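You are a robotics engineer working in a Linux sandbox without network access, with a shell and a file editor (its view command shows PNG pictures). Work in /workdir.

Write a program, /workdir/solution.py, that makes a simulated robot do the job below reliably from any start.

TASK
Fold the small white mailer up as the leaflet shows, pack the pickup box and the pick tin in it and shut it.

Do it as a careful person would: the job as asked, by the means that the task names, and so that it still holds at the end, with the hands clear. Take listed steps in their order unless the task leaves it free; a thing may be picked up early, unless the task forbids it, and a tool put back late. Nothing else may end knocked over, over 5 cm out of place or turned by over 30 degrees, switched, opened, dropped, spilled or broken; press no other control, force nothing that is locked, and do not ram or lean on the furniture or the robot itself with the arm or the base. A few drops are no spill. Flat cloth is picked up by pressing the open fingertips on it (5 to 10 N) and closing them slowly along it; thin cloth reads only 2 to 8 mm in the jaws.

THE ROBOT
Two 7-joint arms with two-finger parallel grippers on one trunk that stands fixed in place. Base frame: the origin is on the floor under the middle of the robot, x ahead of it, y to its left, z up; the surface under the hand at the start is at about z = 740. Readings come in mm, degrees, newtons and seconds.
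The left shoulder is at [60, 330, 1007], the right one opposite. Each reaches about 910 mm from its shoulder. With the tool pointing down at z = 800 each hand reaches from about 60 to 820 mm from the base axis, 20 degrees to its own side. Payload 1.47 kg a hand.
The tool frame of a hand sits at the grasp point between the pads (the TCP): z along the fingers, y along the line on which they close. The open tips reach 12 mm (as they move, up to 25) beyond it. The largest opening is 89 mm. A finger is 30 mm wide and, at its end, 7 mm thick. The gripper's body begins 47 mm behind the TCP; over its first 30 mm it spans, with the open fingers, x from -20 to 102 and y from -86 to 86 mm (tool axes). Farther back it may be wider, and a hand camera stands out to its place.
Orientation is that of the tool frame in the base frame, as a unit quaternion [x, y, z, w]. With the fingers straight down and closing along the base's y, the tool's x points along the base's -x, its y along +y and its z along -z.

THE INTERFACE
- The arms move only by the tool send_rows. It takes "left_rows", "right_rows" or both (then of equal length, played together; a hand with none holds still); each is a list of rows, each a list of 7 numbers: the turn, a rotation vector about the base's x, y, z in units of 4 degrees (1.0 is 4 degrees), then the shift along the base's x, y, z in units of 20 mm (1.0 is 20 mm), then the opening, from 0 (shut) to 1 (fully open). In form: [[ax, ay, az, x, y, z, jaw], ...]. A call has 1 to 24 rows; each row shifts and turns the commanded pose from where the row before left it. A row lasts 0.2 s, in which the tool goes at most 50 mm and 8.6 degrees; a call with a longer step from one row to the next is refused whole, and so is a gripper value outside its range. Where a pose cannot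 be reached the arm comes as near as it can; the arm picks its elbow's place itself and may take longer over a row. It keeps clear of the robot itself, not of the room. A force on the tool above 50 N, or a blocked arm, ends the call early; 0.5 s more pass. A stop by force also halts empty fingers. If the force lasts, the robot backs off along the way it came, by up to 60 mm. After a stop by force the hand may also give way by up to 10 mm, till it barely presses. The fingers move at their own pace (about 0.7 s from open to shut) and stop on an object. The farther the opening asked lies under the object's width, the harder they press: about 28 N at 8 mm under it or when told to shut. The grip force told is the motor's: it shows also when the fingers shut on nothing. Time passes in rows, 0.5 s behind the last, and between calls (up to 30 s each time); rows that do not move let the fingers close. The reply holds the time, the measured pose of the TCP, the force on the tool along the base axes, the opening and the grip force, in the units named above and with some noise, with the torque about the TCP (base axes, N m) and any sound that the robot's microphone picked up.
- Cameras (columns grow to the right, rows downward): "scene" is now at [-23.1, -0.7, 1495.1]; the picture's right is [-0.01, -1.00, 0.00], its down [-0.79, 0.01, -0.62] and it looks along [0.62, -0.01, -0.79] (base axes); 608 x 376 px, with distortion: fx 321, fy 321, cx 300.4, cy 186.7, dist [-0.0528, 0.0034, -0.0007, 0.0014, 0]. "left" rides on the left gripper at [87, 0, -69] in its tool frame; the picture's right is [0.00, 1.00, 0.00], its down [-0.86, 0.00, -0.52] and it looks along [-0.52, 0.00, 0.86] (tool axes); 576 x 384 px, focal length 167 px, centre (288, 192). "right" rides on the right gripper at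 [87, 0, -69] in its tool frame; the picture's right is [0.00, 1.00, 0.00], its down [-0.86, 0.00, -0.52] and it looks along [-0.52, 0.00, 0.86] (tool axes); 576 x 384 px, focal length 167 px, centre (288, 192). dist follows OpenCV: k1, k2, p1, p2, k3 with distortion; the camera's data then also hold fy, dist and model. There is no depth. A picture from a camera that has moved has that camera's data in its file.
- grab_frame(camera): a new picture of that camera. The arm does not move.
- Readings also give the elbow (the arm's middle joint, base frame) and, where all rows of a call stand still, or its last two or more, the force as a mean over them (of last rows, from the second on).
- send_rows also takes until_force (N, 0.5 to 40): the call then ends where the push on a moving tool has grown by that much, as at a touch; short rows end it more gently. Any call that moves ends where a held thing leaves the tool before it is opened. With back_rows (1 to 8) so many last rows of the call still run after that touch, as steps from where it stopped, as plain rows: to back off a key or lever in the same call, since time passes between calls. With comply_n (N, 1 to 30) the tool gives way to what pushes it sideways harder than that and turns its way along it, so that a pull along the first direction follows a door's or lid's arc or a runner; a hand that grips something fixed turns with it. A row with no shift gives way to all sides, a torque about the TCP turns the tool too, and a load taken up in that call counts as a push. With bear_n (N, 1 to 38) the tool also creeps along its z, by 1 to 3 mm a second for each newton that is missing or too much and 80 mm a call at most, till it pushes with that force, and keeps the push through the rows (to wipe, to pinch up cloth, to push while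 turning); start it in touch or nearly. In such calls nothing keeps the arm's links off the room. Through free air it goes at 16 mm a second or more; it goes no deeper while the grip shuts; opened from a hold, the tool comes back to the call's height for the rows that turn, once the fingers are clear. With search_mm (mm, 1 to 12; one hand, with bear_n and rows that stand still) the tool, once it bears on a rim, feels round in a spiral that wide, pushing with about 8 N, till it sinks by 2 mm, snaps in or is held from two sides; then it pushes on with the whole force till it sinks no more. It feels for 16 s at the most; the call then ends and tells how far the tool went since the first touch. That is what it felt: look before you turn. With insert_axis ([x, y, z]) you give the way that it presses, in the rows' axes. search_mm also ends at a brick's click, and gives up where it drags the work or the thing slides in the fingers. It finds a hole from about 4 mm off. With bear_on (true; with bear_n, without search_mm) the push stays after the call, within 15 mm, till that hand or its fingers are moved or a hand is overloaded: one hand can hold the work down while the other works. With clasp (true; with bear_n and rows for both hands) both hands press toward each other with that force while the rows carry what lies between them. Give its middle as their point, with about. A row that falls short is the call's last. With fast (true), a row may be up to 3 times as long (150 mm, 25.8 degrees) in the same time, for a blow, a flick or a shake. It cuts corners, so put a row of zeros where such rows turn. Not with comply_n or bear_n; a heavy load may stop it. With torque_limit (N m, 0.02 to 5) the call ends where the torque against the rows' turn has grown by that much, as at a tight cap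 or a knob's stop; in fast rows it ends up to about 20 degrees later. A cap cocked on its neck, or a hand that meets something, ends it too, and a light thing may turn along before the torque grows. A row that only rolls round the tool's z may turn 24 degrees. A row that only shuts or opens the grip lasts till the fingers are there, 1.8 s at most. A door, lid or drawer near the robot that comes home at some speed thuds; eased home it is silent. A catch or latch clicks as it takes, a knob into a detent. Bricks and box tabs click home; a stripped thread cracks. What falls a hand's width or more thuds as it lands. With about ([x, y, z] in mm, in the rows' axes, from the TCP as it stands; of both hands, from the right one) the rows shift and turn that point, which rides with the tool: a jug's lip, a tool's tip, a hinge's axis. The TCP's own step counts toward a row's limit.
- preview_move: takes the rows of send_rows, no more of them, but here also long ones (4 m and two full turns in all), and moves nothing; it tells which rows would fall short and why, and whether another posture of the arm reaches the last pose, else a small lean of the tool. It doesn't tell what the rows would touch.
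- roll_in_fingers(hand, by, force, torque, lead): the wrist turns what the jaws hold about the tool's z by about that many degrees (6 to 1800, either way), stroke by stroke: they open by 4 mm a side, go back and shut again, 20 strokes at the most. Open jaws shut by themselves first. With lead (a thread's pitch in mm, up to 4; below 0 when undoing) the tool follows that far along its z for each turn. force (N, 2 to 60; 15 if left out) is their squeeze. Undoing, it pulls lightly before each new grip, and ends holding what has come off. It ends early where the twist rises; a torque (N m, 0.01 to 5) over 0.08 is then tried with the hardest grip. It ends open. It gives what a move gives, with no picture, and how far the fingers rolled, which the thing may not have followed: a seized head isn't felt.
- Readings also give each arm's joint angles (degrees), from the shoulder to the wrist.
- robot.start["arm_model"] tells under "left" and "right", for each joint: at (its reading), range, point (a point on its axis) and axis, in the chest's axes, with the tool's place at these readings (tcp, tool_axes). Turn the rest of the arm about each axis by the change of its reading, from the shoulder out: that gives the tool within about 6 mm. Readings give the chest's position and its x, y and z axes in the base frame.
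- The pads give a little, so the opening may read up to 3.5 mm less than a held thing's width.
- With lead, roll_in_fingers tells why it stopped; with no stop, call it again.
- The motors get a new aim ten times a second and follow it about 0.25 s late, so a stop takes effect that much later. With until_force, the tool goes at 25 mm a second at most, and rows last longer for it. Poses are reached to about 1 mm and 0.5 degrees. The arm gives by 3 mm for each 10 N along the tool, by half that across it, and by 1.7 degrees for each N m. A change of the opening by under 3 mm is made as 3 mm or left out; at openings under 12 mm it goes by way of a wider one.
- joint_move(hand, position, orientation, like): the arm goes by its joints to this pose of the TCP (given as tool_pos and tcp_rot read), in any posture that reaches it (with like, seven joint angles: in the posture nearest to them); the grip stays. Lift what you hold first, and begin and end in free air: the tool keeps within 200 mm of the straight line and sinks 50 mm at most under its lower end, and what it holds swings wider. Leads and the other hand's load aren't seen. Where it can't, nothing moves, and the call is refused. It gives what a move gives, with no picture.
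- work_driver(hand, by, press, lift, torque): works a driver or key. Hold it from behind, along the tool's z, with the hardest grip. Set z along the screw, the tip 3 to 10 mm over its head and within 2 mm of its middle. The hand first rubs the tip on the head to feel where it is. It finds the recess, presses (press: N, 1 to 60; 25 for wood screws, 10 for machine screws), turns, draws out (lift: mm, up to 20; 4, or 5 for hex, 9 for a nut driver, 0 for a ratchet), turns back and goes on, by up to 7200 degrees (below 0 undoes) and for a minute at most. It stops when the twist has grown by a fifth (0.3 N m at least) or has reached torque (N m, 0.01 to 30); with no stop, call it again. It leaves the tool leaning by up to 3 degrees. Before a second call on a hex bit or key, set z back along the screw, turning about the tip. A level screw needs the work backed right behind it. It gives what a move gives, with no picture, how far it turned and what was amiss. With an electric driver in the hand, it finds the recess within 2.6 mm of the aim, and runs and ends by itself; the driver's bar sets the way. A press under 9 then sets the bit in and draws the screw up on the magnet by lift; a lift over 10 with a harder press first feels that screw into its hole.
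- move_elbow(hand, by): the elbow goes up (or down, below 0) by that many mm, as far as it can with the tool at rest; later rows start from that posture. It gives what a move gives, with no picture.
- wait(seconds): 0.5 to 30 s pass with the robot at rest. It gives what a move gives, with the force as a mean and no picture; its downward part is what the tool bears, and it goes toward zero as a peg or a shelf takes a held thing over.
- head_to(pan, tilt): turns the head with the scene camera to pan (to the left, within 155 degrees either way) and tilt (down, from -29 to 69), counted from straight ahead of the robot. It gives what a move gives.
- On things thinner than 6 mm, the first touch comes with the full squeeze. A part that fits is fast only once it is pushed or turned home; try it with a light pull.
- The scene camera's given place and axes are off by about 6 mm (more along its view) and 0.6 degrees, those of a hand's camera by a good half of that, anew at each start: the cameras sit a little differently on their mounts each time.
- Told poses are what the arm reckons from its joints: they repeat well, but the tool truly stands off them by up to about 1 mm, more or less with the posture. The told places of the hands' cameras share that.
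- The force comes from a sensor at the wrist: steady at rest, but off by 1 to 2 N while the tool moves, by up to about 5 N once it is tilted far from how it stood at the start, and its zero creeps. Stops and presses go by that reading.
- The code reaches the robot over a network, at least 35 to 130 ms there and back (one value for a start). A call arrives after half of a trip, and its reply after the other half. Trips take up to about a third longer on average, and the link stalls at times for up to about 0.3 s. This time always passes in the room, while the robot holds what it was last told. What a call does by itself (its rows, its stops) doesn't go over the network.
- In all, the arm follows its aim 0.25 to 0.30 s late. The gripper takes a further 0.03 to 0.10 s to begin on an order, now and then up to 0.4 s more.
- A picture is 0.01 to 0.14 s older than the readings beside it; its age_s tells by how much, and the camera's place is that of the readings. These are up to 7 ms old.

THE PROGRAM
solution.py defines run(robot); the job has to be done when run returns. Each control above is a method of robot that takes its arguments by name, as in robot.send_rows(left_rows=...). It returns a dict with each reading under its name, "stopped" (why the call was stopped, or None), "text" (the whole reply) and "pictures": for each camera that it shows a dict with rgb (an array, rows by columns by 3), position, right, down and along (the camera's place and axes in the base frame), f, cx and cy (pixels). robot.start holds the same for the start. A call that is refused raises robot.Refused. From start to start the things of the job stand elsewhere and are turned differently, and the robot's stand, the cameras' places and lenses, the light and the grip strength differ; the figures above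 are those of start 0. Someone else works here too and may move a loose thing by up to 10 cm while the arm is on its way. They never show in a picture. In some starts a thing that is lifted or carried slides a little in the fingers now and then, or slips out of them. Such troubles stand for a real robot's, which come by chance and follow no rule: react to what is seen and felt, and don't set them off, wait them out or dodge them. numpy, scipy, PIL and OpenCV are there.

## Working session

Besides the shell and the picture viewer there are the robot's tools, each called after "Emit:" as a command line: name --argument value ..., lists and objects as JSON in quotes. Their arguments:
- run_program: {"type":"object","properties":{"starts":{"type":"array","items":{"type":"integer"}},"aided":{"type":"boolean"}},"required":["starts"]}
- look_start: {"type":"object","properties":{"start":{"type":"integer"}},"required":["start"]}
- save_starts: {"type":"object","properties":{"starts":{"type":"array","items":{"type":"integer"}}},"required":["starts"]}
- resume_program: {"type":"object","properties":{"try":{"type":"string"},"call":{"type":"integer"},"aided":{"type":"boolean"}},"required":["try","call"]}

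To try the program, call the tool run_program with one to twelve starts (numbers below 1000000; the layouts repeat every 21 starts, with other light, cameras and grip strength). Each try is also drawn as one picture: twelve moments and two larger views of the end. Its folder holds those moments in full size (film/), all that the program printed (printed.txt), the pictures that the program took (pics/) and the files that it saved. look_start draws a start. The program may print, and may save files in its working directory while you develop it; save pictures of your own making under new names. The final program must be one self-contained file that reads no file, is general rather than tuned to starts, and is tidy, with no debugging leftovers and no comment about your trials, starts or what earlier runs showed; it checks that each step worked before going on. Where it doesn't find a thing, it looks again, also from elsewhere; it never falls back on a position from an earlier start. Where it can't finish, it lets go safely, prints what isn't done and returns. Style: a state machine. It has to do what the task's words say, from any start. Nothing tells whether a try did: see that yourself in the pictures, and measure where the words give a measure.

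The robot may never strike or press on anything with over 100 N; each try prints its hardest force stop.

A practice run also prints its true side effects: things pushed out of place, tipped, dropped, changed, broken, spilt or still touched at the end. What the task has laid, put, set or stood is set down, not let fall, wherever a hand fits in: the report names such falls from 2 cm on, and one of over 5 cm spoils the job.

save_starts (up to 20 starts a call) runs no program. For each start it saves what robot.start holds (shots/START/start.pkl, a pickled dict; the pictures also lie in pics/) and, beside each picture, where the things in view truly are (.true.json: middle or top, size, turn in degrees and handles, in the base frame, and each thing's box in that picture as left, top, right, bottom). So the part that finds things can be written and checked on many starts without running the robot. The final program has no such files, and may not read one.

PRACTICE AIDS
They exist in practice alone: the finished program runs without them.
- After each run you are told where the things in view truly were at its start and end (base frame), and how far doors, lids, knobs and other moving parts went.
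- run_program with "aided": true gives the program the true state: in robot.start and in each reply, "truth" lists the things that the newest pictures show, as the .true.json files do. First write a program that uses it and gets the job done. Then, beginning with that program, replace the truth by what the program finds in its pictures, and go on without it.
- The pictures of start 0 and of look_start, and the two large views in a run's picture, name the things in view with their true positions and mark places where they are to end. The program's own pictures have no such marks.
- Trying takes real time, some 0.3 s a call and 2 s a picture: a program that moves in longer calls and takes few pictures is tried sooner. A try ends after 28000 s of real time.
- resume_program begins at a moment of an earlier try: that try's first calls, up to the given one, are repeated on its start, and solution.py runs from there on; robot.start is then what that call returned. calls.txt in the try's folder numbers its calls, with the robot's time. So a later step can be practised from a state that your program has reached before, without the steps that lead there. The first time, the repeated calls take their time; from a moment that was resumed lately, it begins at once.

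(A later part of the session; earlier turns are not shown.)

View /workdir/v/a.png

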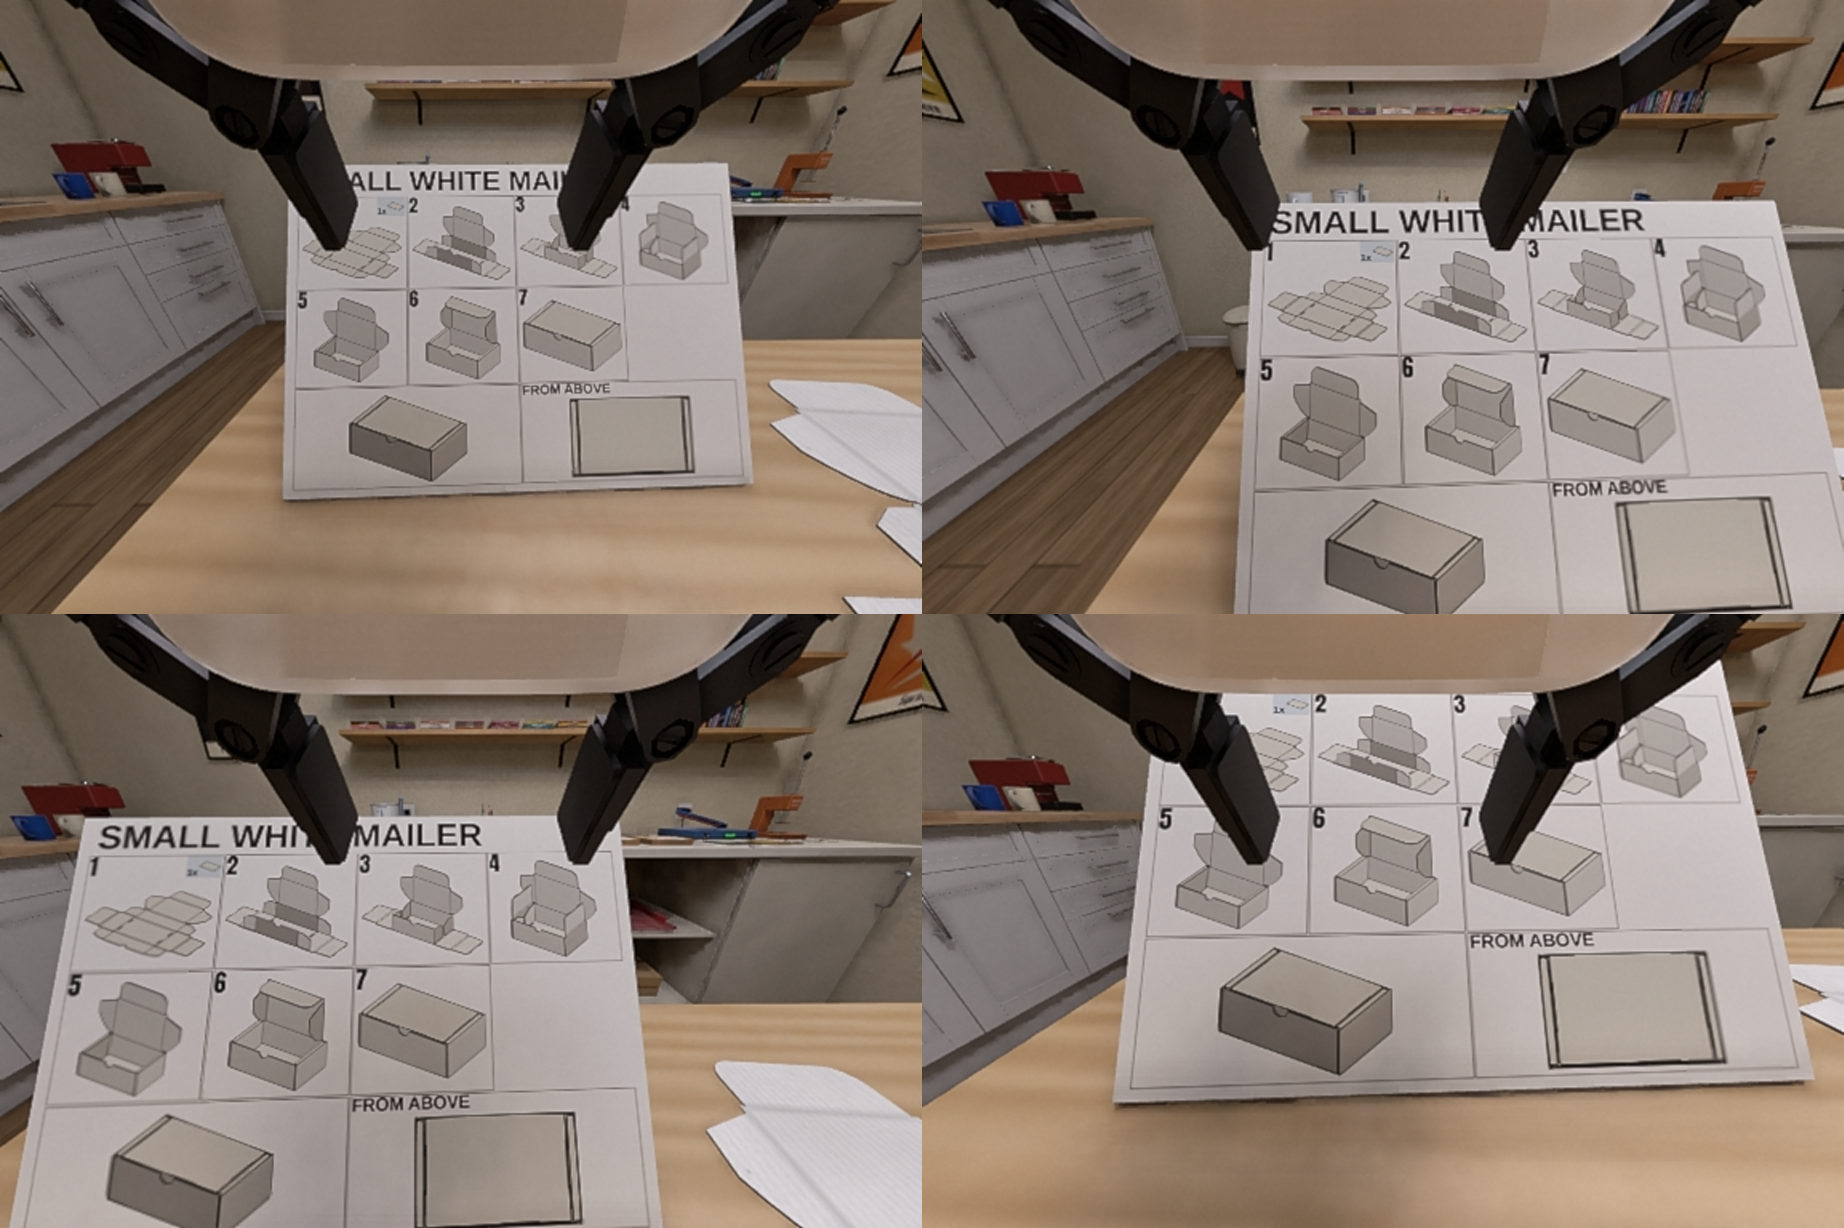

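View /workdir/v/b.png

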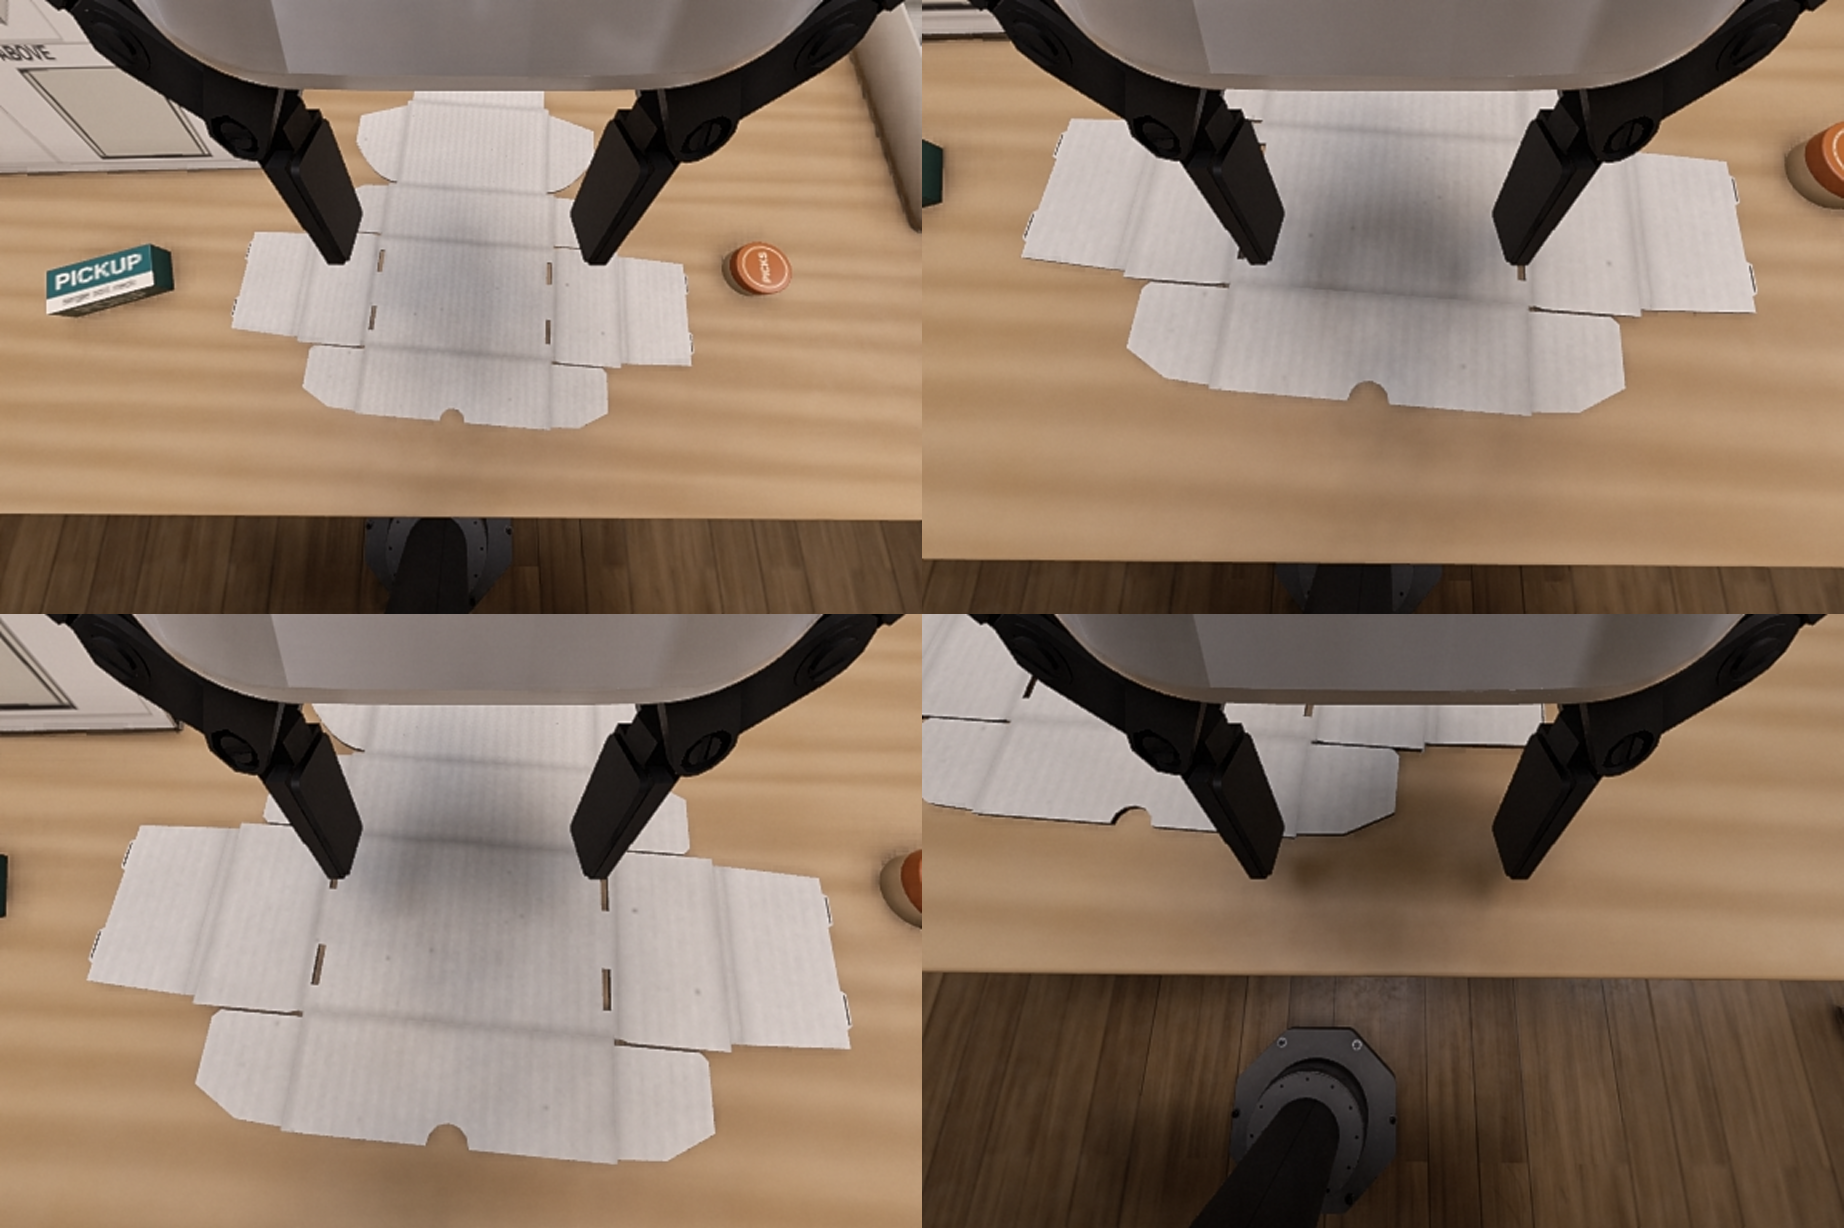

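```bash
cd /workdir; pip list 2>/dev/null | head -40; cat > geo.py <<'E'
import json, numpy as np, collections
D=collections.defaultdict(list)
for s in range(21):
    T={}
    for c in ('scene','left','right'):
        for t in json.load(open(f'shots/{s}/pics/000_{c}.true.json'))['things']: T[t['name']]=t
    m=T['small white mailer']; a=np.radians(m['yaw']+90); R=np.array([[np.cos(a),np.sin(a),0],[-np.sin(a),np.cos(a),0],[0,0,1]]); o=np.array(m['centre'])*[1,1,0]
    for n,t in T.items():
        if 'axis' in t and 'mailer' in n:
            D[n].append(np.r_[R@(t['centre']-o),R@(t['pivot']-o),R@t['axis'],R@(t.get('handles',[t['centre']])[0]-o),t['shut_open'],t['now']])
        if 'leaflet' in n: print(s,t)
np.set_printoptions(precision=1,suppress=True,linewidth=200)
for n in sorted(D): print(n[19:].ljust(20),len(D[n]),np.mean(D[n],0))
E
python3 geo.py
cat > ortho.py <<'E'
import cv2,json,numpy as np
def ortho(path,c,yaw,z=743,sc=3,U=(-130,290),V=(-230,230)):
    im=cv2.imread(path+'.png'); p=json.load(open(path+'.json'))
    u,v=np.meshgrid(np.arange(U[1],U[0],-1/sc),np.arange(V[1],V[0],-1/sc),indexing='ij')
    a=np.radians(yaw); P=np.stack([c[0]+u*np.cos(a)-v*np.sin(a),c[1]+u*np.sin(a)+v*np.cos(a),0*u+z],-1)-p['position']
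    d=P@p['along']; x=P@p['right']/d*p['f']+p['cx']-.5; y=P@p['down']/d*p['f']+p['cy']-.5
    o=cv2.remap(im,x.astype('f4'),y.astype('f4'),cv2.INTER_CUBIC)
    for k in range(-300,300,20):
        cv2.putText(o,str(k),(int((V[1]-k)*sc)-10,12),0,.35,(255,0,0)); cv2.putText(o,str(k),(0,int((U[1]-k)*sc)+4),0,.35,(255,0,0))
        for l in range(-300,300,20): cv2.circle(o,(int((V[1]-k)*sc),int((U[1]-l)*sc)),1,(0,0,255))
    return o
if __name__=='__main__':
    cv2.imwrite('v/a.png',ortho('runs/003_start0/pics/013_right',(568,-66),-4))
E
python3 ortho.py
```

```text
13 {'name': 'mailer leaflet', 'centre': [791.0, 475.0, 873.0], 'size': [420.0, 193.0, 265.0], 'yaw': -88.0, 'tilt': 0, 'foot_top_z': [740.0, 1005.0], 'box': [399, 221, 576, 355]}
back wall            17 [ 83.8  -0.1 741.   54.1  -0.1 741.    0.   -1.    0.   83.8  -0.1 741.   90.    0.    0. ]
front wall           21 [-83.2   0.2 741.  -54.    0.1 741.   -0.    1.    0.  -83.2   0.2 741.   90.    0.    0. ]
left back ear        14 [ 82.1 108.6 741.   84.3  84.8 741.    1.    0.    0.   78.2 126.9 741.   90.    0.    0. ]
left front ear       20 [-82.  108.8 741.  -84.1  85.  741.    1.    0.    0.  -78.2 127.  741.   90.    0.    0. ]
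left inner wall      17 [  0.1 183.4 741.    0.1 154.1 741.    1.   -0.    0.    0.2 204.4 741.   90.    0.    0. ]
left lid wing        4 [165.8  98.7 741.  163.4  77.2 741.    1.    0.    0.  176.2 119.  741.   90.    0.    0. ]
left outer wall      18 [ -0.1 118.  741.    0.   88.3 741.    1.    0.    0.   -0.1 118.  741.   90.    0.    0. ]
left wall top        18 [  0.1 150.9 741.    0.2 147.3 741.    1.    0.    0.    0.1 150.9 741.   90.    0.    0. ]
lid                  4 [165.7   0.  741.  113.2   0.3 741.    0.   -1.    0.  165.7   0.  741.   90.    0.    0. ]
right back ear       16 [  82.1 -108.6  741.    84.3  -85.   741.    -1.     0.     0.    78.1 -126.9  741.    90.     0.     0. ]
right front ear      21 [ -82.2 -108.6  741.   -84.2  -84.8  741.    -1.    -0.     0.   -78.2 -126.8  741.    90.     0.     0. ]
right inner wall     18 [  -0.2 -183.   741.    -0.2 -154.   741.    -1.     0.     0.    -0.1 -204.3  741.    90.     0.     0. ]
right lid wing       7 [ 166.1  -98.5  741.   163.8  -77.1  741.    -1.     0.     0.   177.1 -119.   741.    90.     0.     0. ]
right outer wall     20 [   0.1 -117.9  741.    -0.1  -88.3  741.    -1.    -0.     0.     0.1 -117.9  741.    90.     0.     0. ]
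right wall top       19 [  -0.  -150.8  741.    -0.1 -147.1  741.    -1.     0.     0.    -0.  -150.8  741.    90.     0.     0. ]
tuck flap            3 [243.8   0.7 741.  217.9   0.8 741.    0.   -1.    0.  261.9   0.8 741.   90.    0.    0. ]
```

View /workdir/v/a.png

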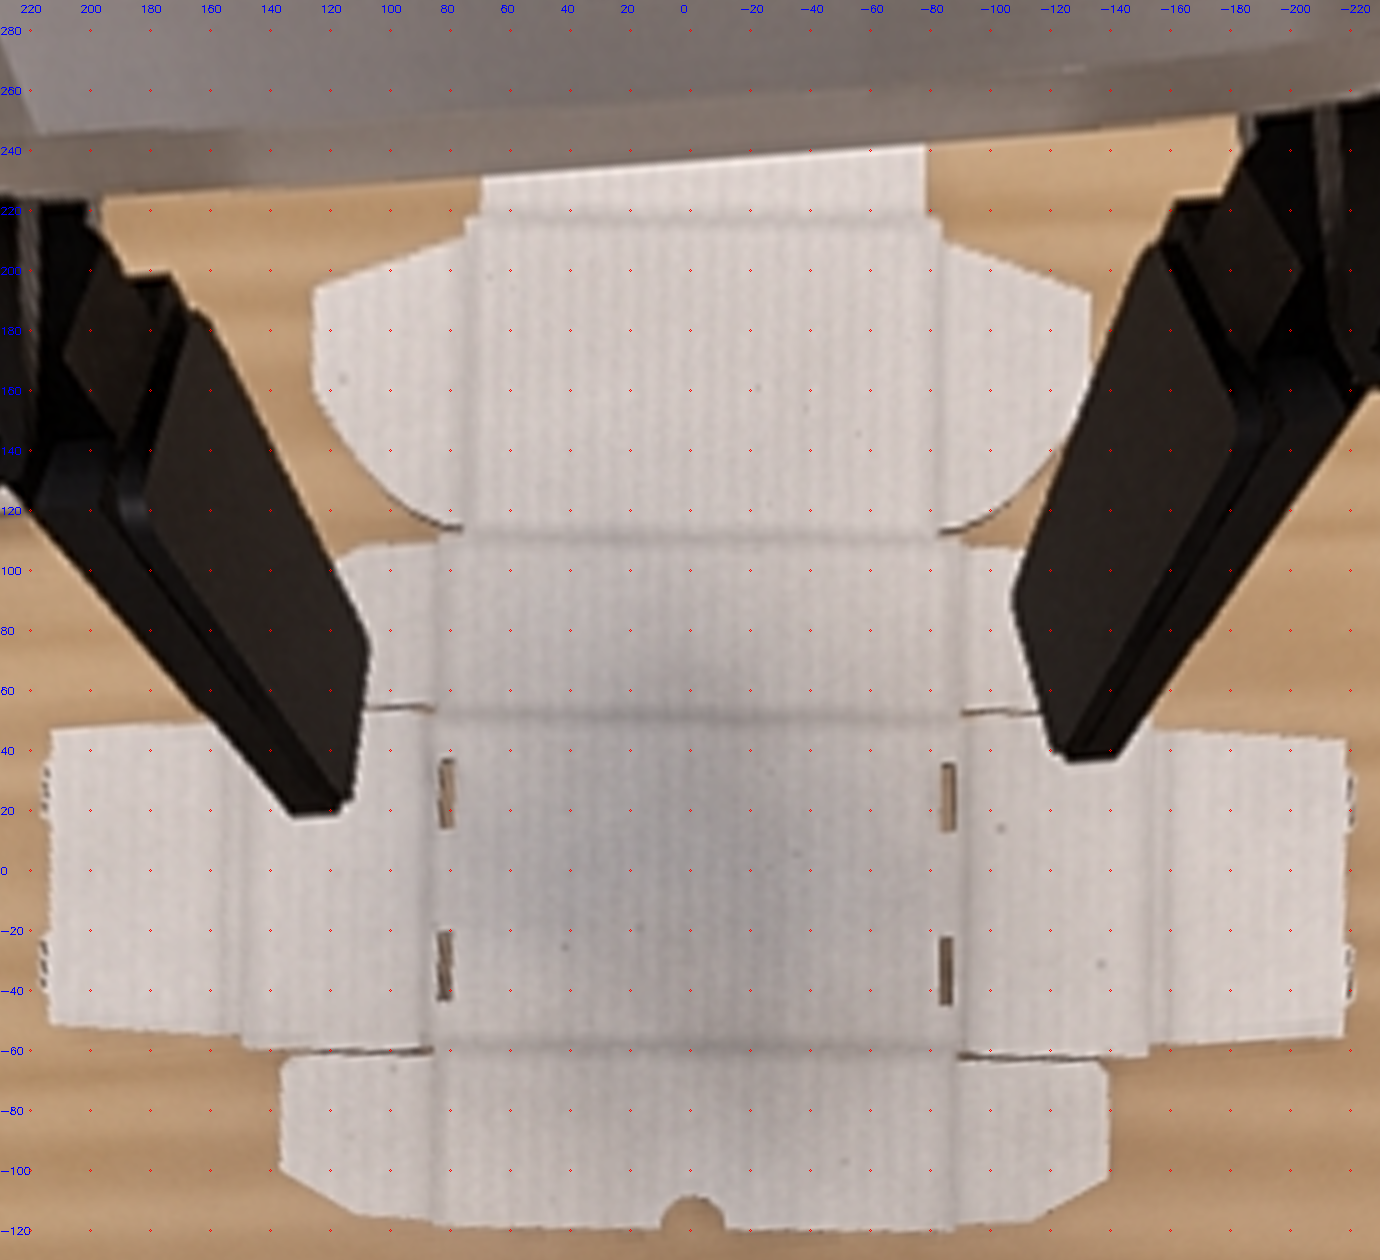

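View /workdir/runs/003_start0/film.png

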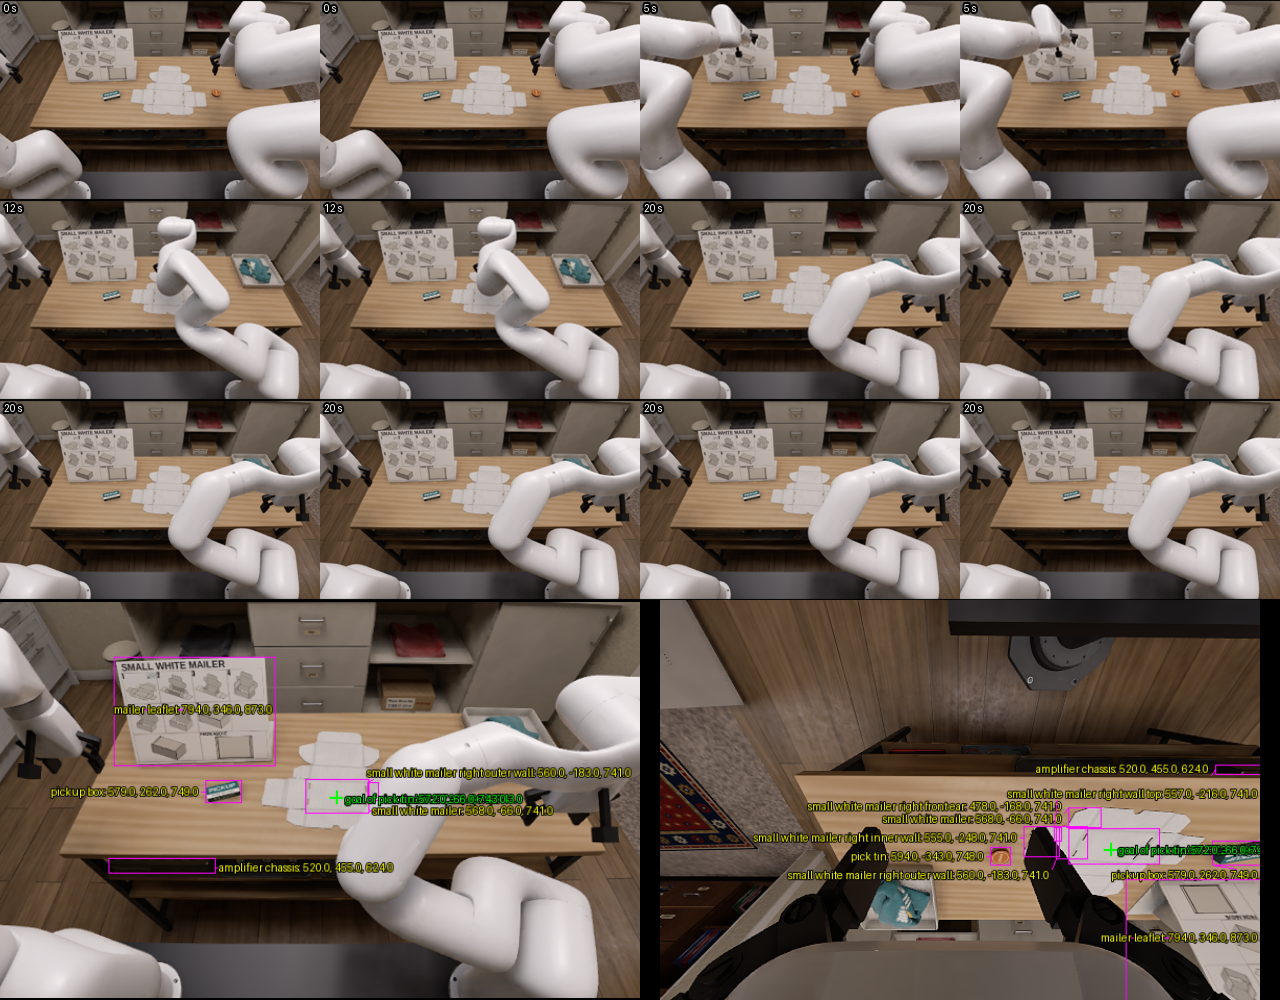

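```bash
cd /workdir; python3 -c "
import importlib.metadata as m
print([d.metadata['Name']+' '+d.version for d in m.distributions()])
from PIL import Image
print(Image.open('runs/003_start0/film/04_12s.png').size)
"; which gcc g++ cc
```

```text
['opencv-python-headless 4.12.0.88', 'PyOpenGL 3.1.10', 'scipy 1.16.1', 'pillow 12.3.0', 'fsspec 2024.12.0', 'numpy 2.3.5', 'absl-py 2.2.2', 'glfw 2.10.0', 'mujoco 3.10.0', 'etils 1.12.0', 'typing_extensions 4.15.0', 'importlib_resources 6.4.4', 'zipp 3.21.0']
(640, 400)
which: no gcc in (/usr/local/sbin:/usr/local/bin:/usr/sbin:/usr/bin:/sbin:/bin)
which: no g++ in (/usr/local/sbin:/usr/local/bin:/usr/sbin:/usr/bin:/sbin:/bin)
which: no cc in (/usr/local/sbin:/usr/local/bin:/usr/sbin:/usr/bin:/sbin:/bin)
```

```bash
cd /workdir; cat > lib.py <<'E'
import numpy as np, cv2, math
from scipy.spatial.transform import Rotation as Rot
np.set_printoptions(precision=1,suppress=True,linewidth=200)
def A(*a): return np.array(a,float)
def unit(v): v=np.asarray(v,float); return v/np.linalg.norm(v)
def rotv(axis,deg): return Rot.from_rotvec(unit(axis)*math.radians(deg)).as_matrix()
def sind(a): return math.sin(math.radians(a))
def cosd(a): return math.cos(math.radians(a))
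X,Y,Z=np.eye(3)
def ori(z,x):
    z=unit(z); x=unit(np.asarray(x,float)-z*np.dot(x,z)); return np.column_stack([x,np.cross(z,x),z])
DOWN=ori(-Z,-X)
H=('left','right')
TIP=25.
class Bot:
    """poses are those of the shut finger tips, in the work frame"""
    def __init__(s,robot):
        s.r=robot; s.last=robot.start
        s.o=np.zeros(3); s.F=np.eye(3)
        s.p={};s.R={}
        for h in H: s.sync(h)
        s.j={h:s.last[h+'_width']/89 for h in H}
    def sync(s,h): s.p[h]=np.array(s.last[h+'_tool_pos'],float); s.R[h]=Rot.from_quat(s.last[h+'_tcp_rot']).as_matrix()
    def frame(s,o,yaw): s.o=np.array(o,float); s.F=rotv(Z,yaw)
    def tow(s,p,R): return s.F.T@(p+TIP*R[:,2]-s.o), s.F.T@R
    def cmd(s,h): return s.tow(s.p[h],s.R[h])
    def meas(s,h): return s.tow(np.array(s.last[h+'_tool_pos'],float),Rot.from_quat(s.last[h+'_tcp_rot']).as_matrix())
    def force(s,h): return s.F.T@np.array(s.last[h+'_contact_force'],float)
    def path(s,ways,mm=40,deg=7,**kw):
        """ways: list of {hand:(tip,R,jaw)}"""
        hs=[h for h in H if any(h in w for w in ways)]
        cur={h:(*s.cmd(h),s.j[h]) for h in hs}; seq=[]
        for w in ways:
            n=1;G={}
            for h in hs:
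                g=list(w.get(h,()))+[None]*3; p0,R0,j0=cur[h]
                p=p0 if g[0] is None else np.asarray(g[0],float); R=R0 if g[1] is None else g[1]; j=j0 if g[2] is None else g[2]
                rv=Rot.from_matrix(R@R0.T).as_rotvec(); G[h]=(p0,R0,p-p0,rv,j); cur[h]=(p,R,j)
                n=max(n,math.ceil(np.linalg.norm(p-p0)/w.get('mm',mm)-1e-6),math.ceil(np.degrees(np.linalg.norm(rv))/deg-1e-6))
            n=max(n,w.get('n',1))
            for k in range(1,n+1): seq.append({h:(g[0]+g[2]*k/n,Rot.from_rotvec(g[3]*k/n).as_matrix()@g[1],g[4]) for h,g in G.items()})
        for i in range(0,len(seq),24):
            rows={h+'_rows':[] for h in hs}
            for w in seq[i:i+24]:
                for h in hs:
                    R=s.F@w[h][1]; p=s.o+s.F@w[h][0]-TIP*R[:,2]
                    rows[h+'_rows'].append([float(x) for x in (*np.degrees(Rot.from_matrix(R@s.R[h].T).as_rotvec())/4,*(p-s.p[h])/20,min(1,max(0,w[h][2])))])
                    s.p[h],s.R[h],s.j[h]=p,R,w[h][2]
            s.last=s.r.send_rows(**rows,**kw)
            extra=[l for l in s.last['text'].split('\n') if not l.startswith(('time_s','left_','right_','chest','head pan','left joints','right joints'))]
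            if extra: print('   >>',' | '.join(extra)[:400])
            if s.last['stopped']:
                for h in hs: s.sync(h)
                break
        for h in hs:
            e=np.linalg.norm(s.meas(h)[0]-s.cmd(h)[0])
            if e>8: print('   SHORT',h,round(e,1)); s.sync(h)
        return s.last
    def go(s,h,p=None,R=None,j=None,**kw): return s.path([{h:(p,R,j)}],**kw)
    def by(s,h,d,**kw): return s.go(h,s.cmd(h)[0]+np.asarray(d,float),**kw)
    def log(s,tag='',hs=H):
        print(tag,'t%.0f'%s.last['time_s'],*[f"| {h[0]} {s.meas(h)[0]} e{s.meas(h)[0]-s.cmd(h)[0]} F{s.force(h)} w{s.last[h+'_width']}" for h in hs])
    def snap(s,c,tag=''):
        r=s.r.grab_frame(camera=c); s.truth(r,tag); return r['pictures'][c]
    def truth(s,r,tag=''):
        T=r.get('truth') or []
        if isinstance(T,dict): T=T['things']
        out={}
        for t in T:
            n=t['name']
            if n=='small white mailer': out['M']=(t['centre'],t['yaw'],t['tilt'])
            elif 'mailer' in n and 'now' in t: out[''.join(w[0] for w in n.split()[3:]) if 'tuck' not in n else 'tuck']=t['now']
        print('   T',tag,' '.join(f'{k}={v}' for k,v in out.items()))
        s.T={t['name']:t for t in T}
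        return out
E
cat > e1.py <<'E'
def run(robot):
    b=Bot(robot); b.truth(robot.start)
    m=b.T['small white mailer']; b.frame((m['centre'][0],m['centre'][1],740),m['yaw']+90)
    RL=rotv(X,-25)@ori(-Z,Y); RR=ori(-Z,-Y)
    b.path([{'left':((10,150,150),RL,0),'right':((-125,-60,150),RR,0)}]); b.log()
    print(b.last['text'])
    b.path([{'left':((10,40,20),),'right':((-125,-30,20),)}]); b.log()
    b.by('right',(0,0,-30),mm=2,until_force=3); b.log('table')
    for i in range(3): b.by('right',(0,0,-.5)); b.log('press')
    for i in range(5): b.by('right',(0,0,.5)); b.log('rise')
    b.by('left',(0,0,-30),mm=2,until_force=8); b.log('hold')
    b.snap('right'); b.snap('left'); b.snap('scene')
E
cat lib.py e1.py > solution.py
```

```text
(no output)
```

Emit:
run_program --starts '[20]' --aided true

```text
start 20: the program ran to its end; ended at 22 s after 15 calls; force stops 0; side effects: none; picture: runs/004_start20/film.png
truly, at the start (base frame, mm): small white mailer middle [563.0, 43.0, 741.0], turned -90.0 degrees; pickup box middle [575.0, 418.0, 749.0], turned -91.0 degrees; small white mailer inside top [567.0, 43.0, 743.0], turned -90.0 degrees; pick tin middle [580.0, -210.0, 748.0], turned 0.0 degrees; small white mailer right front ear middle [481.0, -66.0, 741.0], turned to -0.0 degrees (shut 90.0, open 0.0); small white mailer right wall top middle [563.0, -108.0, 741.0], turned to 0.0 degrees (shut 90.0, open 0.0); small white mailer right outer wall middle [563.0, -75.0, 741.0], turned to -0.0 degrees (shut 90.0, open 0.0); small white mailer right inner wall middle [563.0, -140.0, 741.0], turned to 0.0 degrees (shut 90.0, open 0.0); small white mailer front wall middle [479.0, 43.0, 741.0], turned to 0.0 degrees (shut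 90.0, open 0.0); small white mailer right back ear middle [645.0, -66.0, 741.0], turned to 0.0 degrees (shut 90.0, open 0.0); small white mailer left front ear middle [480.0, 151.0, 741.0], turned to -0.0 degrees (shut 90.0, open 0.0); small white mailer back wall middle [646.0, 43.0, 741.0], turned to -0.0 degrees (shut 90.0, open 0.0); small white mailer left inner wall middle [562.0, 226.0, 741.0], turned to 0.0 degrees (shut 90.0, open 0.0); small white mailer left wall top middle [562.0, 194.0, 741.0], turned to 0.0 degrees (shut 90.0, open 0.0); small white mailer left outer wall middle [562.0, 161.0, 741.0], turned to -0.0 degrees (shut 90.0, open 0.0); small white mailer right lid wing middle [729.0, -55.0, 741.0], turned to 0.0 degrees (shut 90.0, open 0.0)
truly, at the end (base frame, mm): small white mailer middle [563.0, 43.0, 741.0], turned -90.0 degrees; pickup box middle [575.0, 418.0, 749.0], turned -91.0 degrees; small white mailer inside top [567.0, 43.0, 743.0], turned -90.0 degrees; pick tin middle [580.0, -210.0, 748.0], turned 0.0 degrees; small white mailer front wall middle [479.0, 43.0, 741.0], turned to 0.0 degrees (shut 90.0, open 0.0); small white mailer right front ear middle [481.0, -66.0, 741.0], turned to -0.0 degrees (shut 90.0, open 0.0); small white mailer left outer wall middle [562.0, 161.0, 741.0], turned to -0.0 degrees (shut 90.0, open 0.0); small white mailer left wall top middle [562.0, 194.0, 741.0], turned to 0.0 degrees (shut 90.0, open 0.0); small white mailer left front ear middle [480.0, 151.0, 741.0], turned to -0.0 degrees (shut 90.0, open 0.0); small white mailer left inner wall middle [562.0, 226.0, 741.0], turned to 0.0 degrees (shut 90.0, open 0.0); small white mailer right outer wall middle [563.0, -75.0, 741.0],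 turned to -0.0 degrees (shut 90.0, open 0.0); small white mailer left back ear middle [644.0, 152.0, 741.0], turned to 0.0 degrees (shut 90.0, open 0.0); small white mailer right wall top middle [563.0, -108.0, 741.0], turned to 0.0 degrees (shut 90.0, open 0.0); small white mailer right inner wall middle [563.0, -140.0, 741.0], turned to 0.0 degrees (shut 90.0, open 0.0); small white mailer back wall middle [646.0, 43.0, 741.0], turned to -0.0 degrees (shut 90.0, open 0.0); small white mailer right back ear middle [645.0, -66.0, 741.0], turned to 0.0 degrees (shut 90.0, open 0.0)
truly, parts that move: small white mailer right front ear turns from 90 (shut) to 0 (open) degrees: -0 at the start, -0 to -0 on the way, -0 at the end; small white mailer right wall top turns from 90 (shut) to 0 (open) degrees: 0 at the start, 0 to 0 on the way, 0 at the end; small white mailer right outer wall turns from 90 (shut) to 0 (open) degrees: -0 at the start, -0 to -0 on the way, -0 at the end; small white mailer right inner wall turns from 90 (shut) to 0 (open) degrees: 0 at the start, 0 to 0 on the way, 0 at the end; small white mailer front wall turns from 90 (shut) to 0 (open) degrees: 0 at the start, 0 to 0 on the way, 0 at the end; small white mailer right back ear turns from 90 (shut) to 0 (open) degrees: 0 at the start, 0 to 0 on the way, 0 at the end; small white mailer left front ear turns from 90 (shut) to 0 (open) degrees: -0 at the start, -0 to -0 on the way, -0 at the end; small white mailer back wall turns from 90 (shut) to 0 (open) degrees: -0 at the start, -0 to -0 on the way, -0 at the end
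_width: 0.0
right_grip_force: 22.2
right_joint angles: [144.4, -63.1, -76.8, 111.1, -60.0, 91.5, -165.2]
right_elbow: [298.1, -437.1, 1150.1]
left joints allow a turn about the tool's z of: [0.0, -350.0]
right joints allow a turn about the tool's z of: [360.0, -10.0]
chest position: [0.0, 0.0, 1007.0]
chest axes: [[1.0, 0.0, 0.0], [0.0, 1.0, 0.0], [0.0, 0.0, 1.0]]
head pan, tilt: [13.1, 51.0]
   >> left hand out of reach, approached as far as the arm can: row 4 (row 4: joint 2, 7 at its end (1 is at the shoulder); short by 35.0 mm and 1.0 degrees)
   SHORT left 136.5
   SHORT right 75.6
 t8 | l [-29.4 114.5 127.3] e[0. 0. 0.] F[-0.2  0.1  0. ] w0.0 | r [-123.8  -53.5   91.8] e[0. 0. 0.] F[-0.2  0.   0. ] w0.0
table t11 | l [-29.3 114.7 127.3] e[0.1 0.2 0. ] F[-0.2  0.2  0.1] w0.0 | r [-123.3  -53.2   62. ] e[0.5 0.3 0.2] F[0.2 0.1 0.2] w0.0
press t12 | l [-29.3 114.7 127.3] e[0.1 0.2 0. ] F[-0.3  0.1  0.1] w0.0 | r [-123.3  -53.3   60.9] e[ 0.5  0.2 -0.4] F[0.1 0.  0. ] w0.0
press t13 | l [-29.4 114.7 127.3] e[0.  0.2 0. ] F[-0.2  0.1  0. ] w0.0 | r [-123.2  -53.3   61. ] e[0.6 0.2 0.2] F[0. 0. 0.] w0.0
press t14 | l [-29.3 114.7 127.3] e[0.1 0.2 0. ] F[-0.1  0.2  0.1] w0.0 | r [-123.1  -53.3   60.1] e[ 0.7  0.2 -0.2] F[0.1 0.  0.2] w0.0
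rise t15 | l [-29.4 114.7 127.3] e[0.  0.2 0. ] F[-0.3  0.1  0.1] w0.0 | r [-123.3  -53.3   61. ] e[0.5 0.2 0.2] F[-0.1 -0.1  0.1] w0.0
rise t16 | l [-29.4 114.7 127.3] e[0.  0.2 0. ] F[-0.2  0.1  0.1] w0.0 | r [-123.3  -53.3   61. ] e[ 0.5  0.2 -0.3] F[-0.1  0.   0. ] w0.0
rise t16 | l [-29.3 114.7 127.3] e[0.1 0.2 0. ] F[-0.2  0.2  0.2] w0.0 | r [-123.2  -53.3   62.1] e[0.6 0.2 0.3] F[-0.1  0.   0.1] w0.0
rise t17 | l [-29.4 114.7 127.3] e[0.  0.2 0. ] F[-0.3  0.1  0.1] w0.0 | r [-123.2  -53.3   62.1] e[ 0.6  0.2 -0.2] F[-0.2  0.2  0.2] w0.0
rise t18 | l [-29.3 114.7 127.3] e[0.1 0.2 0. ] F[-0.2  0.1  0. ] w0.0 | r [-123.2  -53.3   63.1] e[0.6 0.2 0.3] F[ 0.  -0.1  0. ] w0.0
hold t22 | l [-29.3 114.6  99.2] e[0.  0.1 1.9] F[ 0.  -0.2  0.2] w0.0 | r [-123.2  -53.3   63.1] e[0.6 0.2 0.3] F[-0.1  0.   0. ] w0.0
   T  M=([563.0, 43.0, 741.0], -90.0, 0) fw=0.0 rfe=-0.0 low=-0.0 lwt=0.0 lfe=-0.0 liw=0.0 row=-0.0 lbe=0.0 rwt=0.0 riw=0.0 bw=-0.0 rbe=0.0
   T  M=([563.0, 43.0, 741.0], -90.0, 0) fw=0.0 rfe=-0.0 low=-0.0 lwt=0.0 lfe=-0.0 liw=0.0 row=-0.0 lbe=0.0 rwt=0.0 riw=0.0 bw=-0.0 rbe=0.0
   T  M=([563.0, 43.0, 741.0], -90.0, 0) fw=0.0 rfe=-0.0 low=-0.0 lwt=0.0 lfe=-0.0 liw=0.0 row=-0.0 lbe=0.0 rwt=0.0 riw=0.0 bw=-0.0 rbe=0.0
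```

```bash
cd /workdir; cat > kin.py <<'E'
class Arm:
    """Kinematics of one arm in the base frame."""
    def __init__(s,start,h):
        m=start['arm_model'][h]; c=np.array(start['chest position'],float); C=np.array(start['chest axes'],float).T
        s.q0=np.array(m['at'],float); s.lim=np.array(m['range'],float)
        s.pt=np.array(m['point'])@C.T+c; s.ax=np.array([unit(a) for a in m['axis']])@C.T
        s.tcp=C@m['tcp']+c; s.R0=Rot.from_matrix(C@np.array(m['tool_axes']).T).as_matrix(); s.side=1 if h=='left' else -1
    def fk(s,q):
        R=np.eye(3); t=np.zeros(3); P=np.zeros((7,3)); W=np.zeros((7,3))
        for i in range(7):
            P[i]=R@s.pt[i]+t; W[i]=R@s.ax[i]
            Q=cv2.Rodrigues(W[i]*math.radians(q[i]-s.q0[i]))[0]
            R=Q@R; t=Q@(t-P[i])+P[i]
        return R@s.tcp+t,R@s.R0,P,W
    def ik(s,p,R,q,rest=None,n=60):
        q=np.array(q,float)
        for k in range(n):
            t,Q,P,W=s.fk(q)
            e=np.r_[(p-t)/300,cv2.Rodrigues(R@Q.T)[0].ravel()]
            J=np.vstack([np.cross(W,t-P).T/300,W.T])
            Ji=J.T@np.linalg.inv(J@J.T+1e-3*np.eye(6)); d=Ji@e
            if rest is not None and k<n-15: d+=(np.eye(7)-Ji@J)@np.radians(rest-q)*.3
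            elif np.abs(e).max()<1e-3: break
            q=np.clip(q+np.degrees(d*min(1,.4/(np.abs(d).max()+1e-9))),s.lim[:,0]+2,s.lim[:,1]-2)
        return q,np.linalg.norm(e)*300
E
cat > t.py <<'E'
exec(open('lib.py').read()); exec(open('kin.py').read())
import pickle
for st in (0,20):
  d=pickle.load(open(f'shots/{st}/start.pkl','rb'))
  for h in H:
    a=Arm(d,h); p,R,P,W=a.fk(np.zeros(7)); print(h,p,R.ravel(),'\n',P.ravel(),'\n',W.ravel())
for st in range(21):
  d=pickle.load(open(f'shots/{st}/start.pkl','rb')); print(st,d['left_joint angles'],d['right_joint angles'],d['head pan, tilt'],d['chest position'][2])
E
python3 t.py
```

```text
left [ -41.1  330.1 1889.3] [-1.  0. -0. -0. -1.  0. -0.  0.  1.] 
 [  59.9  330.1 1007.    59.9  330.1 1007.    59.9  330.1 1300.   112.4  330.2 1300.    34.9  330.1 1642.5   34.9  330.1 1642.5  -41.1  330.1 1739.5] 
 [ 0.  0. -1. -0.  1.  0.  0. -0. -1. -0.  1. -0. -0. -0. -1. -0.  1. -0.  0. -0. -1.]
right [ -41.2 -329.8 1889.3] [-1.  0.  0. -0. -1.  0.  0.  0.  1.] 
 [  59.9 -329.9 1007.    59.9 -329.9 1007.    59.9 -329.9 1300.   112.4 -330.  1300.    34.8 -329.9 1642.5   34.8 -329.9 1642.5  -41.1 -329.8 1739.5] 
 [ 0.  0.  1.  0.  1.  0.  0. -0.  1.  0.  1. -0.  0.  0.  1.  0.  1. -0.  0.  0.  1.]
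left [ -41.   330.1 1889.4] [-1.  0. -0. -0. -1.  0. -0.  0.  1.] 
 [  60.   330.  1007.    60.   330.  1007.    60.   330.  1300.   112.5  330.  1300.    34.9  330.1 1642.6   34.9  330.1 1642.6  -41.   330.  1739.6] 
 [ 0.  0. -1. -0.  1.  0.  0.  0. -1. -0.  1. -0.  0. -0. -1. -0.  1. -0.  0. -0. -1.]
right [ -41.1 -330.  1889.3] [-1.  0.  0. -0. -1. -0.  0. -0.  1.] 
 [  60.  -330.  1007.    60.  -330.  1007.    60.  -330.  1300.   112.5 -330.  1300.    35.  -330.  1642.5   35.  -330.  1642.5  -41.1 -330.  1739.5] 
 [ 0.  0.  1. -0.  1.  0.  0.  0.  1. -0.  1.  0.  0. -0.  1. -0.  1.  0.  0. -0.  1.]
0 [-34.6, 7.8, -3.1, 102.1, 0.6, 70.0, 142.1] [-81.0, -32.0, 71.0, 115.8, 30.9, 77.7, 159.6] [-0.5, 51.8] 1007.0
1 [37.0, -9.6, 2.8, 108.2, 0.4, 81.4, -140.3] [76.6, -39.1, -42.6, 120.6, -25.3, 90.1, -138.9] [-3.9, 49.1] 1007.1
2 [38.2, -21.1, -16.0, 125.6, -5.9, 74.8, -155.3] [-24.1, 17.9, 47.0, 99.2, -13.9, 69.0, -153.2] [-3.4, 52.1] 1007.0
3 [38.2, -20.4, -15.5, 122.6, -5.5, 77.2, -155.2] [100.3, -40.5, -68.2, 123.5, -38.1, 77.4, -132.2] [0.4, 50.1] 1007.1
4 [37.8, -13.8, -0.2, 112.7, -0.1, 81.2, -142.5] [80.0, -32.3, -46.2, 119.9, -22.8, 84.2, -138.9] [-5.4, 55.1] 1007.1
5 [38.3, -20.5, -16.0, 126.1, -5.7, 73.6, -155.1] [83.3, -26.4, -48.1, 114.3, -19.5, 84.3, -139.6] [-2.6, 51.6] 1006.9
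6 [7.0, 10.8, -41.1, 104.2, 7.6, 67.8, 143.5] [73.2, -46.1, -40.0, 124.3, -27.8, 93.8, -138.9] [-13.6, 52.9] 1007.0
7 [50.5, -9.2, -21.3, 116.7, -3.4, 71.9, -149.4] [-56.9, 39.1, 84.7, 95.4, -39.2, 82.4, -147.6] [2.5, 50.8] 1006.8
8 [41.5, -8.9, -13.3, 119.8, -2.2, 68.8, -151.0] [76.0, -39.1, -44.5, 126.4, -26.4, 84.4, -138.4] [-0.9, 55.6] 1007.0
9 [19.0, 2.9, 11.3, 98.5, -0.6, 78.7, -149.7] [65.8, -30.7, -47.8, 125.0, -22.8, 77.8, -152.5] [-8.2, 49.4] 1007.0
10 [31.6, -6.0, -2.9, 120.9, -0.3, 65.1, -151.1] [-42.1, -14.4, -3.1, 126.5, -0.8, 67.8, 135.1] [4.5, 51.5] 1007.1
11 [-71.4, -14.3, 17.5, 129.1, 4.7, 64.7, 123.6] [43.3, -13.2, -4.6, 115.1, -1.1, 78.1, -141.0] [14.2, 55.0] 1007.0
12 [45.5, -8.7, -16.9, 119.1, -2.7, 69.3, -150.3] [80.5, -31.6, -46.5, 119.7, -22.6, 83.8, -138.9] [-3.0, 51.3] 1007.0
13 [77.1, -24.1, -61.8, 120.1, -22.2, 73.0, -155.7] [86.7, -19.6, -51.5, 112.1, -15.5, 80.7, -140.5] [7.4, 51.7] 1006.9
14 [38.7, -17.9, -14.7, 118.8, -4.5, 78.7, -154.3] [55.6, -10.7, -25.9, 113.7, -4.8, 75.9, -148.8] [7.6, 51.4] 1007.1
15 [32.2, -6.3, -2.6, 115.1, -0.5, 71.2, -150.4] [74.3, -43.5, -40.9, 123.2, -26.9, 92.2, -139.0] [-5.8, 55.1] 1007.1
16 [39.5, -12.1, -13.5, 123.6, -3.0, 68.2, -152.6] [78.0, -36.5, -46.2, 125.9, -25.8, 82.1, -138.1] [-15.5, 43.1] 1007.0
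17 [39.1, -13.6, -14.0, 125.6, -3.6, 67.7, -153.3] [76.0, -9.9, -54.6, 121.1, -8.9, 65.0, -154.3] [6.9, 51.5] 1006.9
18 [37.7, -21.8, -16.4, 128.8, -6.4, 72.3, -155.6] [84.6, -25.6, -50.3, 118.3, -19.8, 79.3, -139.0] [3.3, 54.2] 1007.1
19 [39.9, -12.0, -0.9, 114.8, -0.3, 77.1, -140.8] [73.6, -45.2, -40.4, 124.0, -27.5, 93.1, -138.9] [-8.1, 49.5] 1006.9
20 [58.9, -37.7, -33.0, 124.7, -19.4, 88.4, -147.7] [30.5, -4.7, 0.1, 109.5, 0.0, 75.4, -149.6] [13.1, 51.0] 1007.0
```

```bash
cd /workdir; cat kin.py >> lib.py; cat >> lib.py <<'E'
def jmove(b,h,tip,R,q7=None):
    a=Arm(b.r.start,h); Rb=b.F@R; p=b.o+b.F@np.asarray(tip,float)-TIP*Rb[:,2]
    best=None
    for s7 in (-120,0,120) if q7 is None else (q7,):
        rest=A(15,20,15,90,0,70,s7)
        q,e=a.ik(p,Rb,rest,rest=np.r_[rest[:6],s7])
        c=e*10+np.abs(q-rest)[:6].sum()+max(0,abs(q[6])-150)*3
        if best is None or c<best[0]: best=(c,q,e)
    b.last=b.r.joint_move(hand=h,position=[float(x) for x in p],orientation=[float(x) for x in Rot.from_matrix(Rb).as_quat()],like=[float(x) for x in best[1]])
    print('   jm',h,best[1],round(best[2],1),b.last[h+'_joint angles'],b.last['stopped'])
    b.sync(h)
def home(b):
    for h,s in (('left',1),('right',-1)):
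        jmove(b,h,b.F.T@(A(430,300*s,980)-b.o),b.F.T@ori(-Z,Y*s))
E
cat > e1.py <<'E'
def run(robot):
    b=Bot(robot); b.truth(robot.start)
    m=b.T['small white mailer']; b.frame((m['centre'][0],m['centre'][1],740),m['yaw']+90)
    RL=rotv(X,-25)@ori(-Z,Y); RR=ori(-Z,-Y)
    home(b)
    b.path([{'left':((10,150,150),RL,0),'right':((-125,-60,150),RR,0)}]); b.log()
    b.path([{'left':((10,40,20),),'right':((-125,-30,20),)}]); b.log()
    b.by('right',(0,0,-30),mm=2,until_force=3); b.log('table')
    for i in range(2): b.by('right',(0,0,-1)); b.log('press',['right'])
    for i in range(5): b.by('right',(0,0,1)); b.log('rise',['right'])
    b.by('left',(0,0,-30),mm=2,until_force=8); b.log('hold')
    b.snap('right'); b.snap('left'); b.snap('scene')
E
cat lib.py e1.py > solution.py
cat > show.py <<'E'
import sys,glob,cv2,numpy as np,os
# usage: show.py [run] pattern... ; montage of the pictures of a run
args=sys.argv[1:]
runs=sorted(glob.glob('/workdir/runs/*'))
run=runs[-1]
if args and args[0].startswith('r='): run=[r for r in runs if os.path.basename(r).startswith(args[0][2:])][-1]; args=args[1:]
sc=1.0; cols=3
if args and args[0].startswith('s='): sc=float(args[0][2:]); args=args[1:]
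if args and args[0].startswith('c='): cols=int(args[0][2:]); args=args[1:]
fs=[f for f in sorted(glob.glob(run+'/pics/*.png')) if not os.path.basename(f).startswith('000')]
print(run,[os.path.basename(f)[:-4] for f in fs])
if args: fs=eval('fs['+args[0]+']') if ':' in args[0] else [fs[int(i)] for i in args[0].split(',')]
ims=[]
for f in fs:
    im=cv2.imread(f)
    if 'scene' in f: im=cv2.resize(im[70:262,160:448],None,fx=2,fy=2,interpolation=cv2.INTER_CUBIC)
    else: im=im[::-1,::-1].copy()
    im=cv2.resize(im,None,fx=sc,fy=sc,interpolation=cv2.INTER_CUBIC if sc>1 else cv2.INTER_AREA)
    cv2.putText(im,os.path.basename(f)[:-4],(4,16),0,.55,(0,255,255),1); ims.append(im)
cols=min(cols,len(ims))
while len(ims)%cols: ims.append(np.zeros_like(ims[0]))
cv2.imwrite('/workdir/v/a.png',np.vstack([np.hstack(ims[i:i+cols]) for i in range(0,len(ims),cols)]))
E
```

```text
(no output)
```

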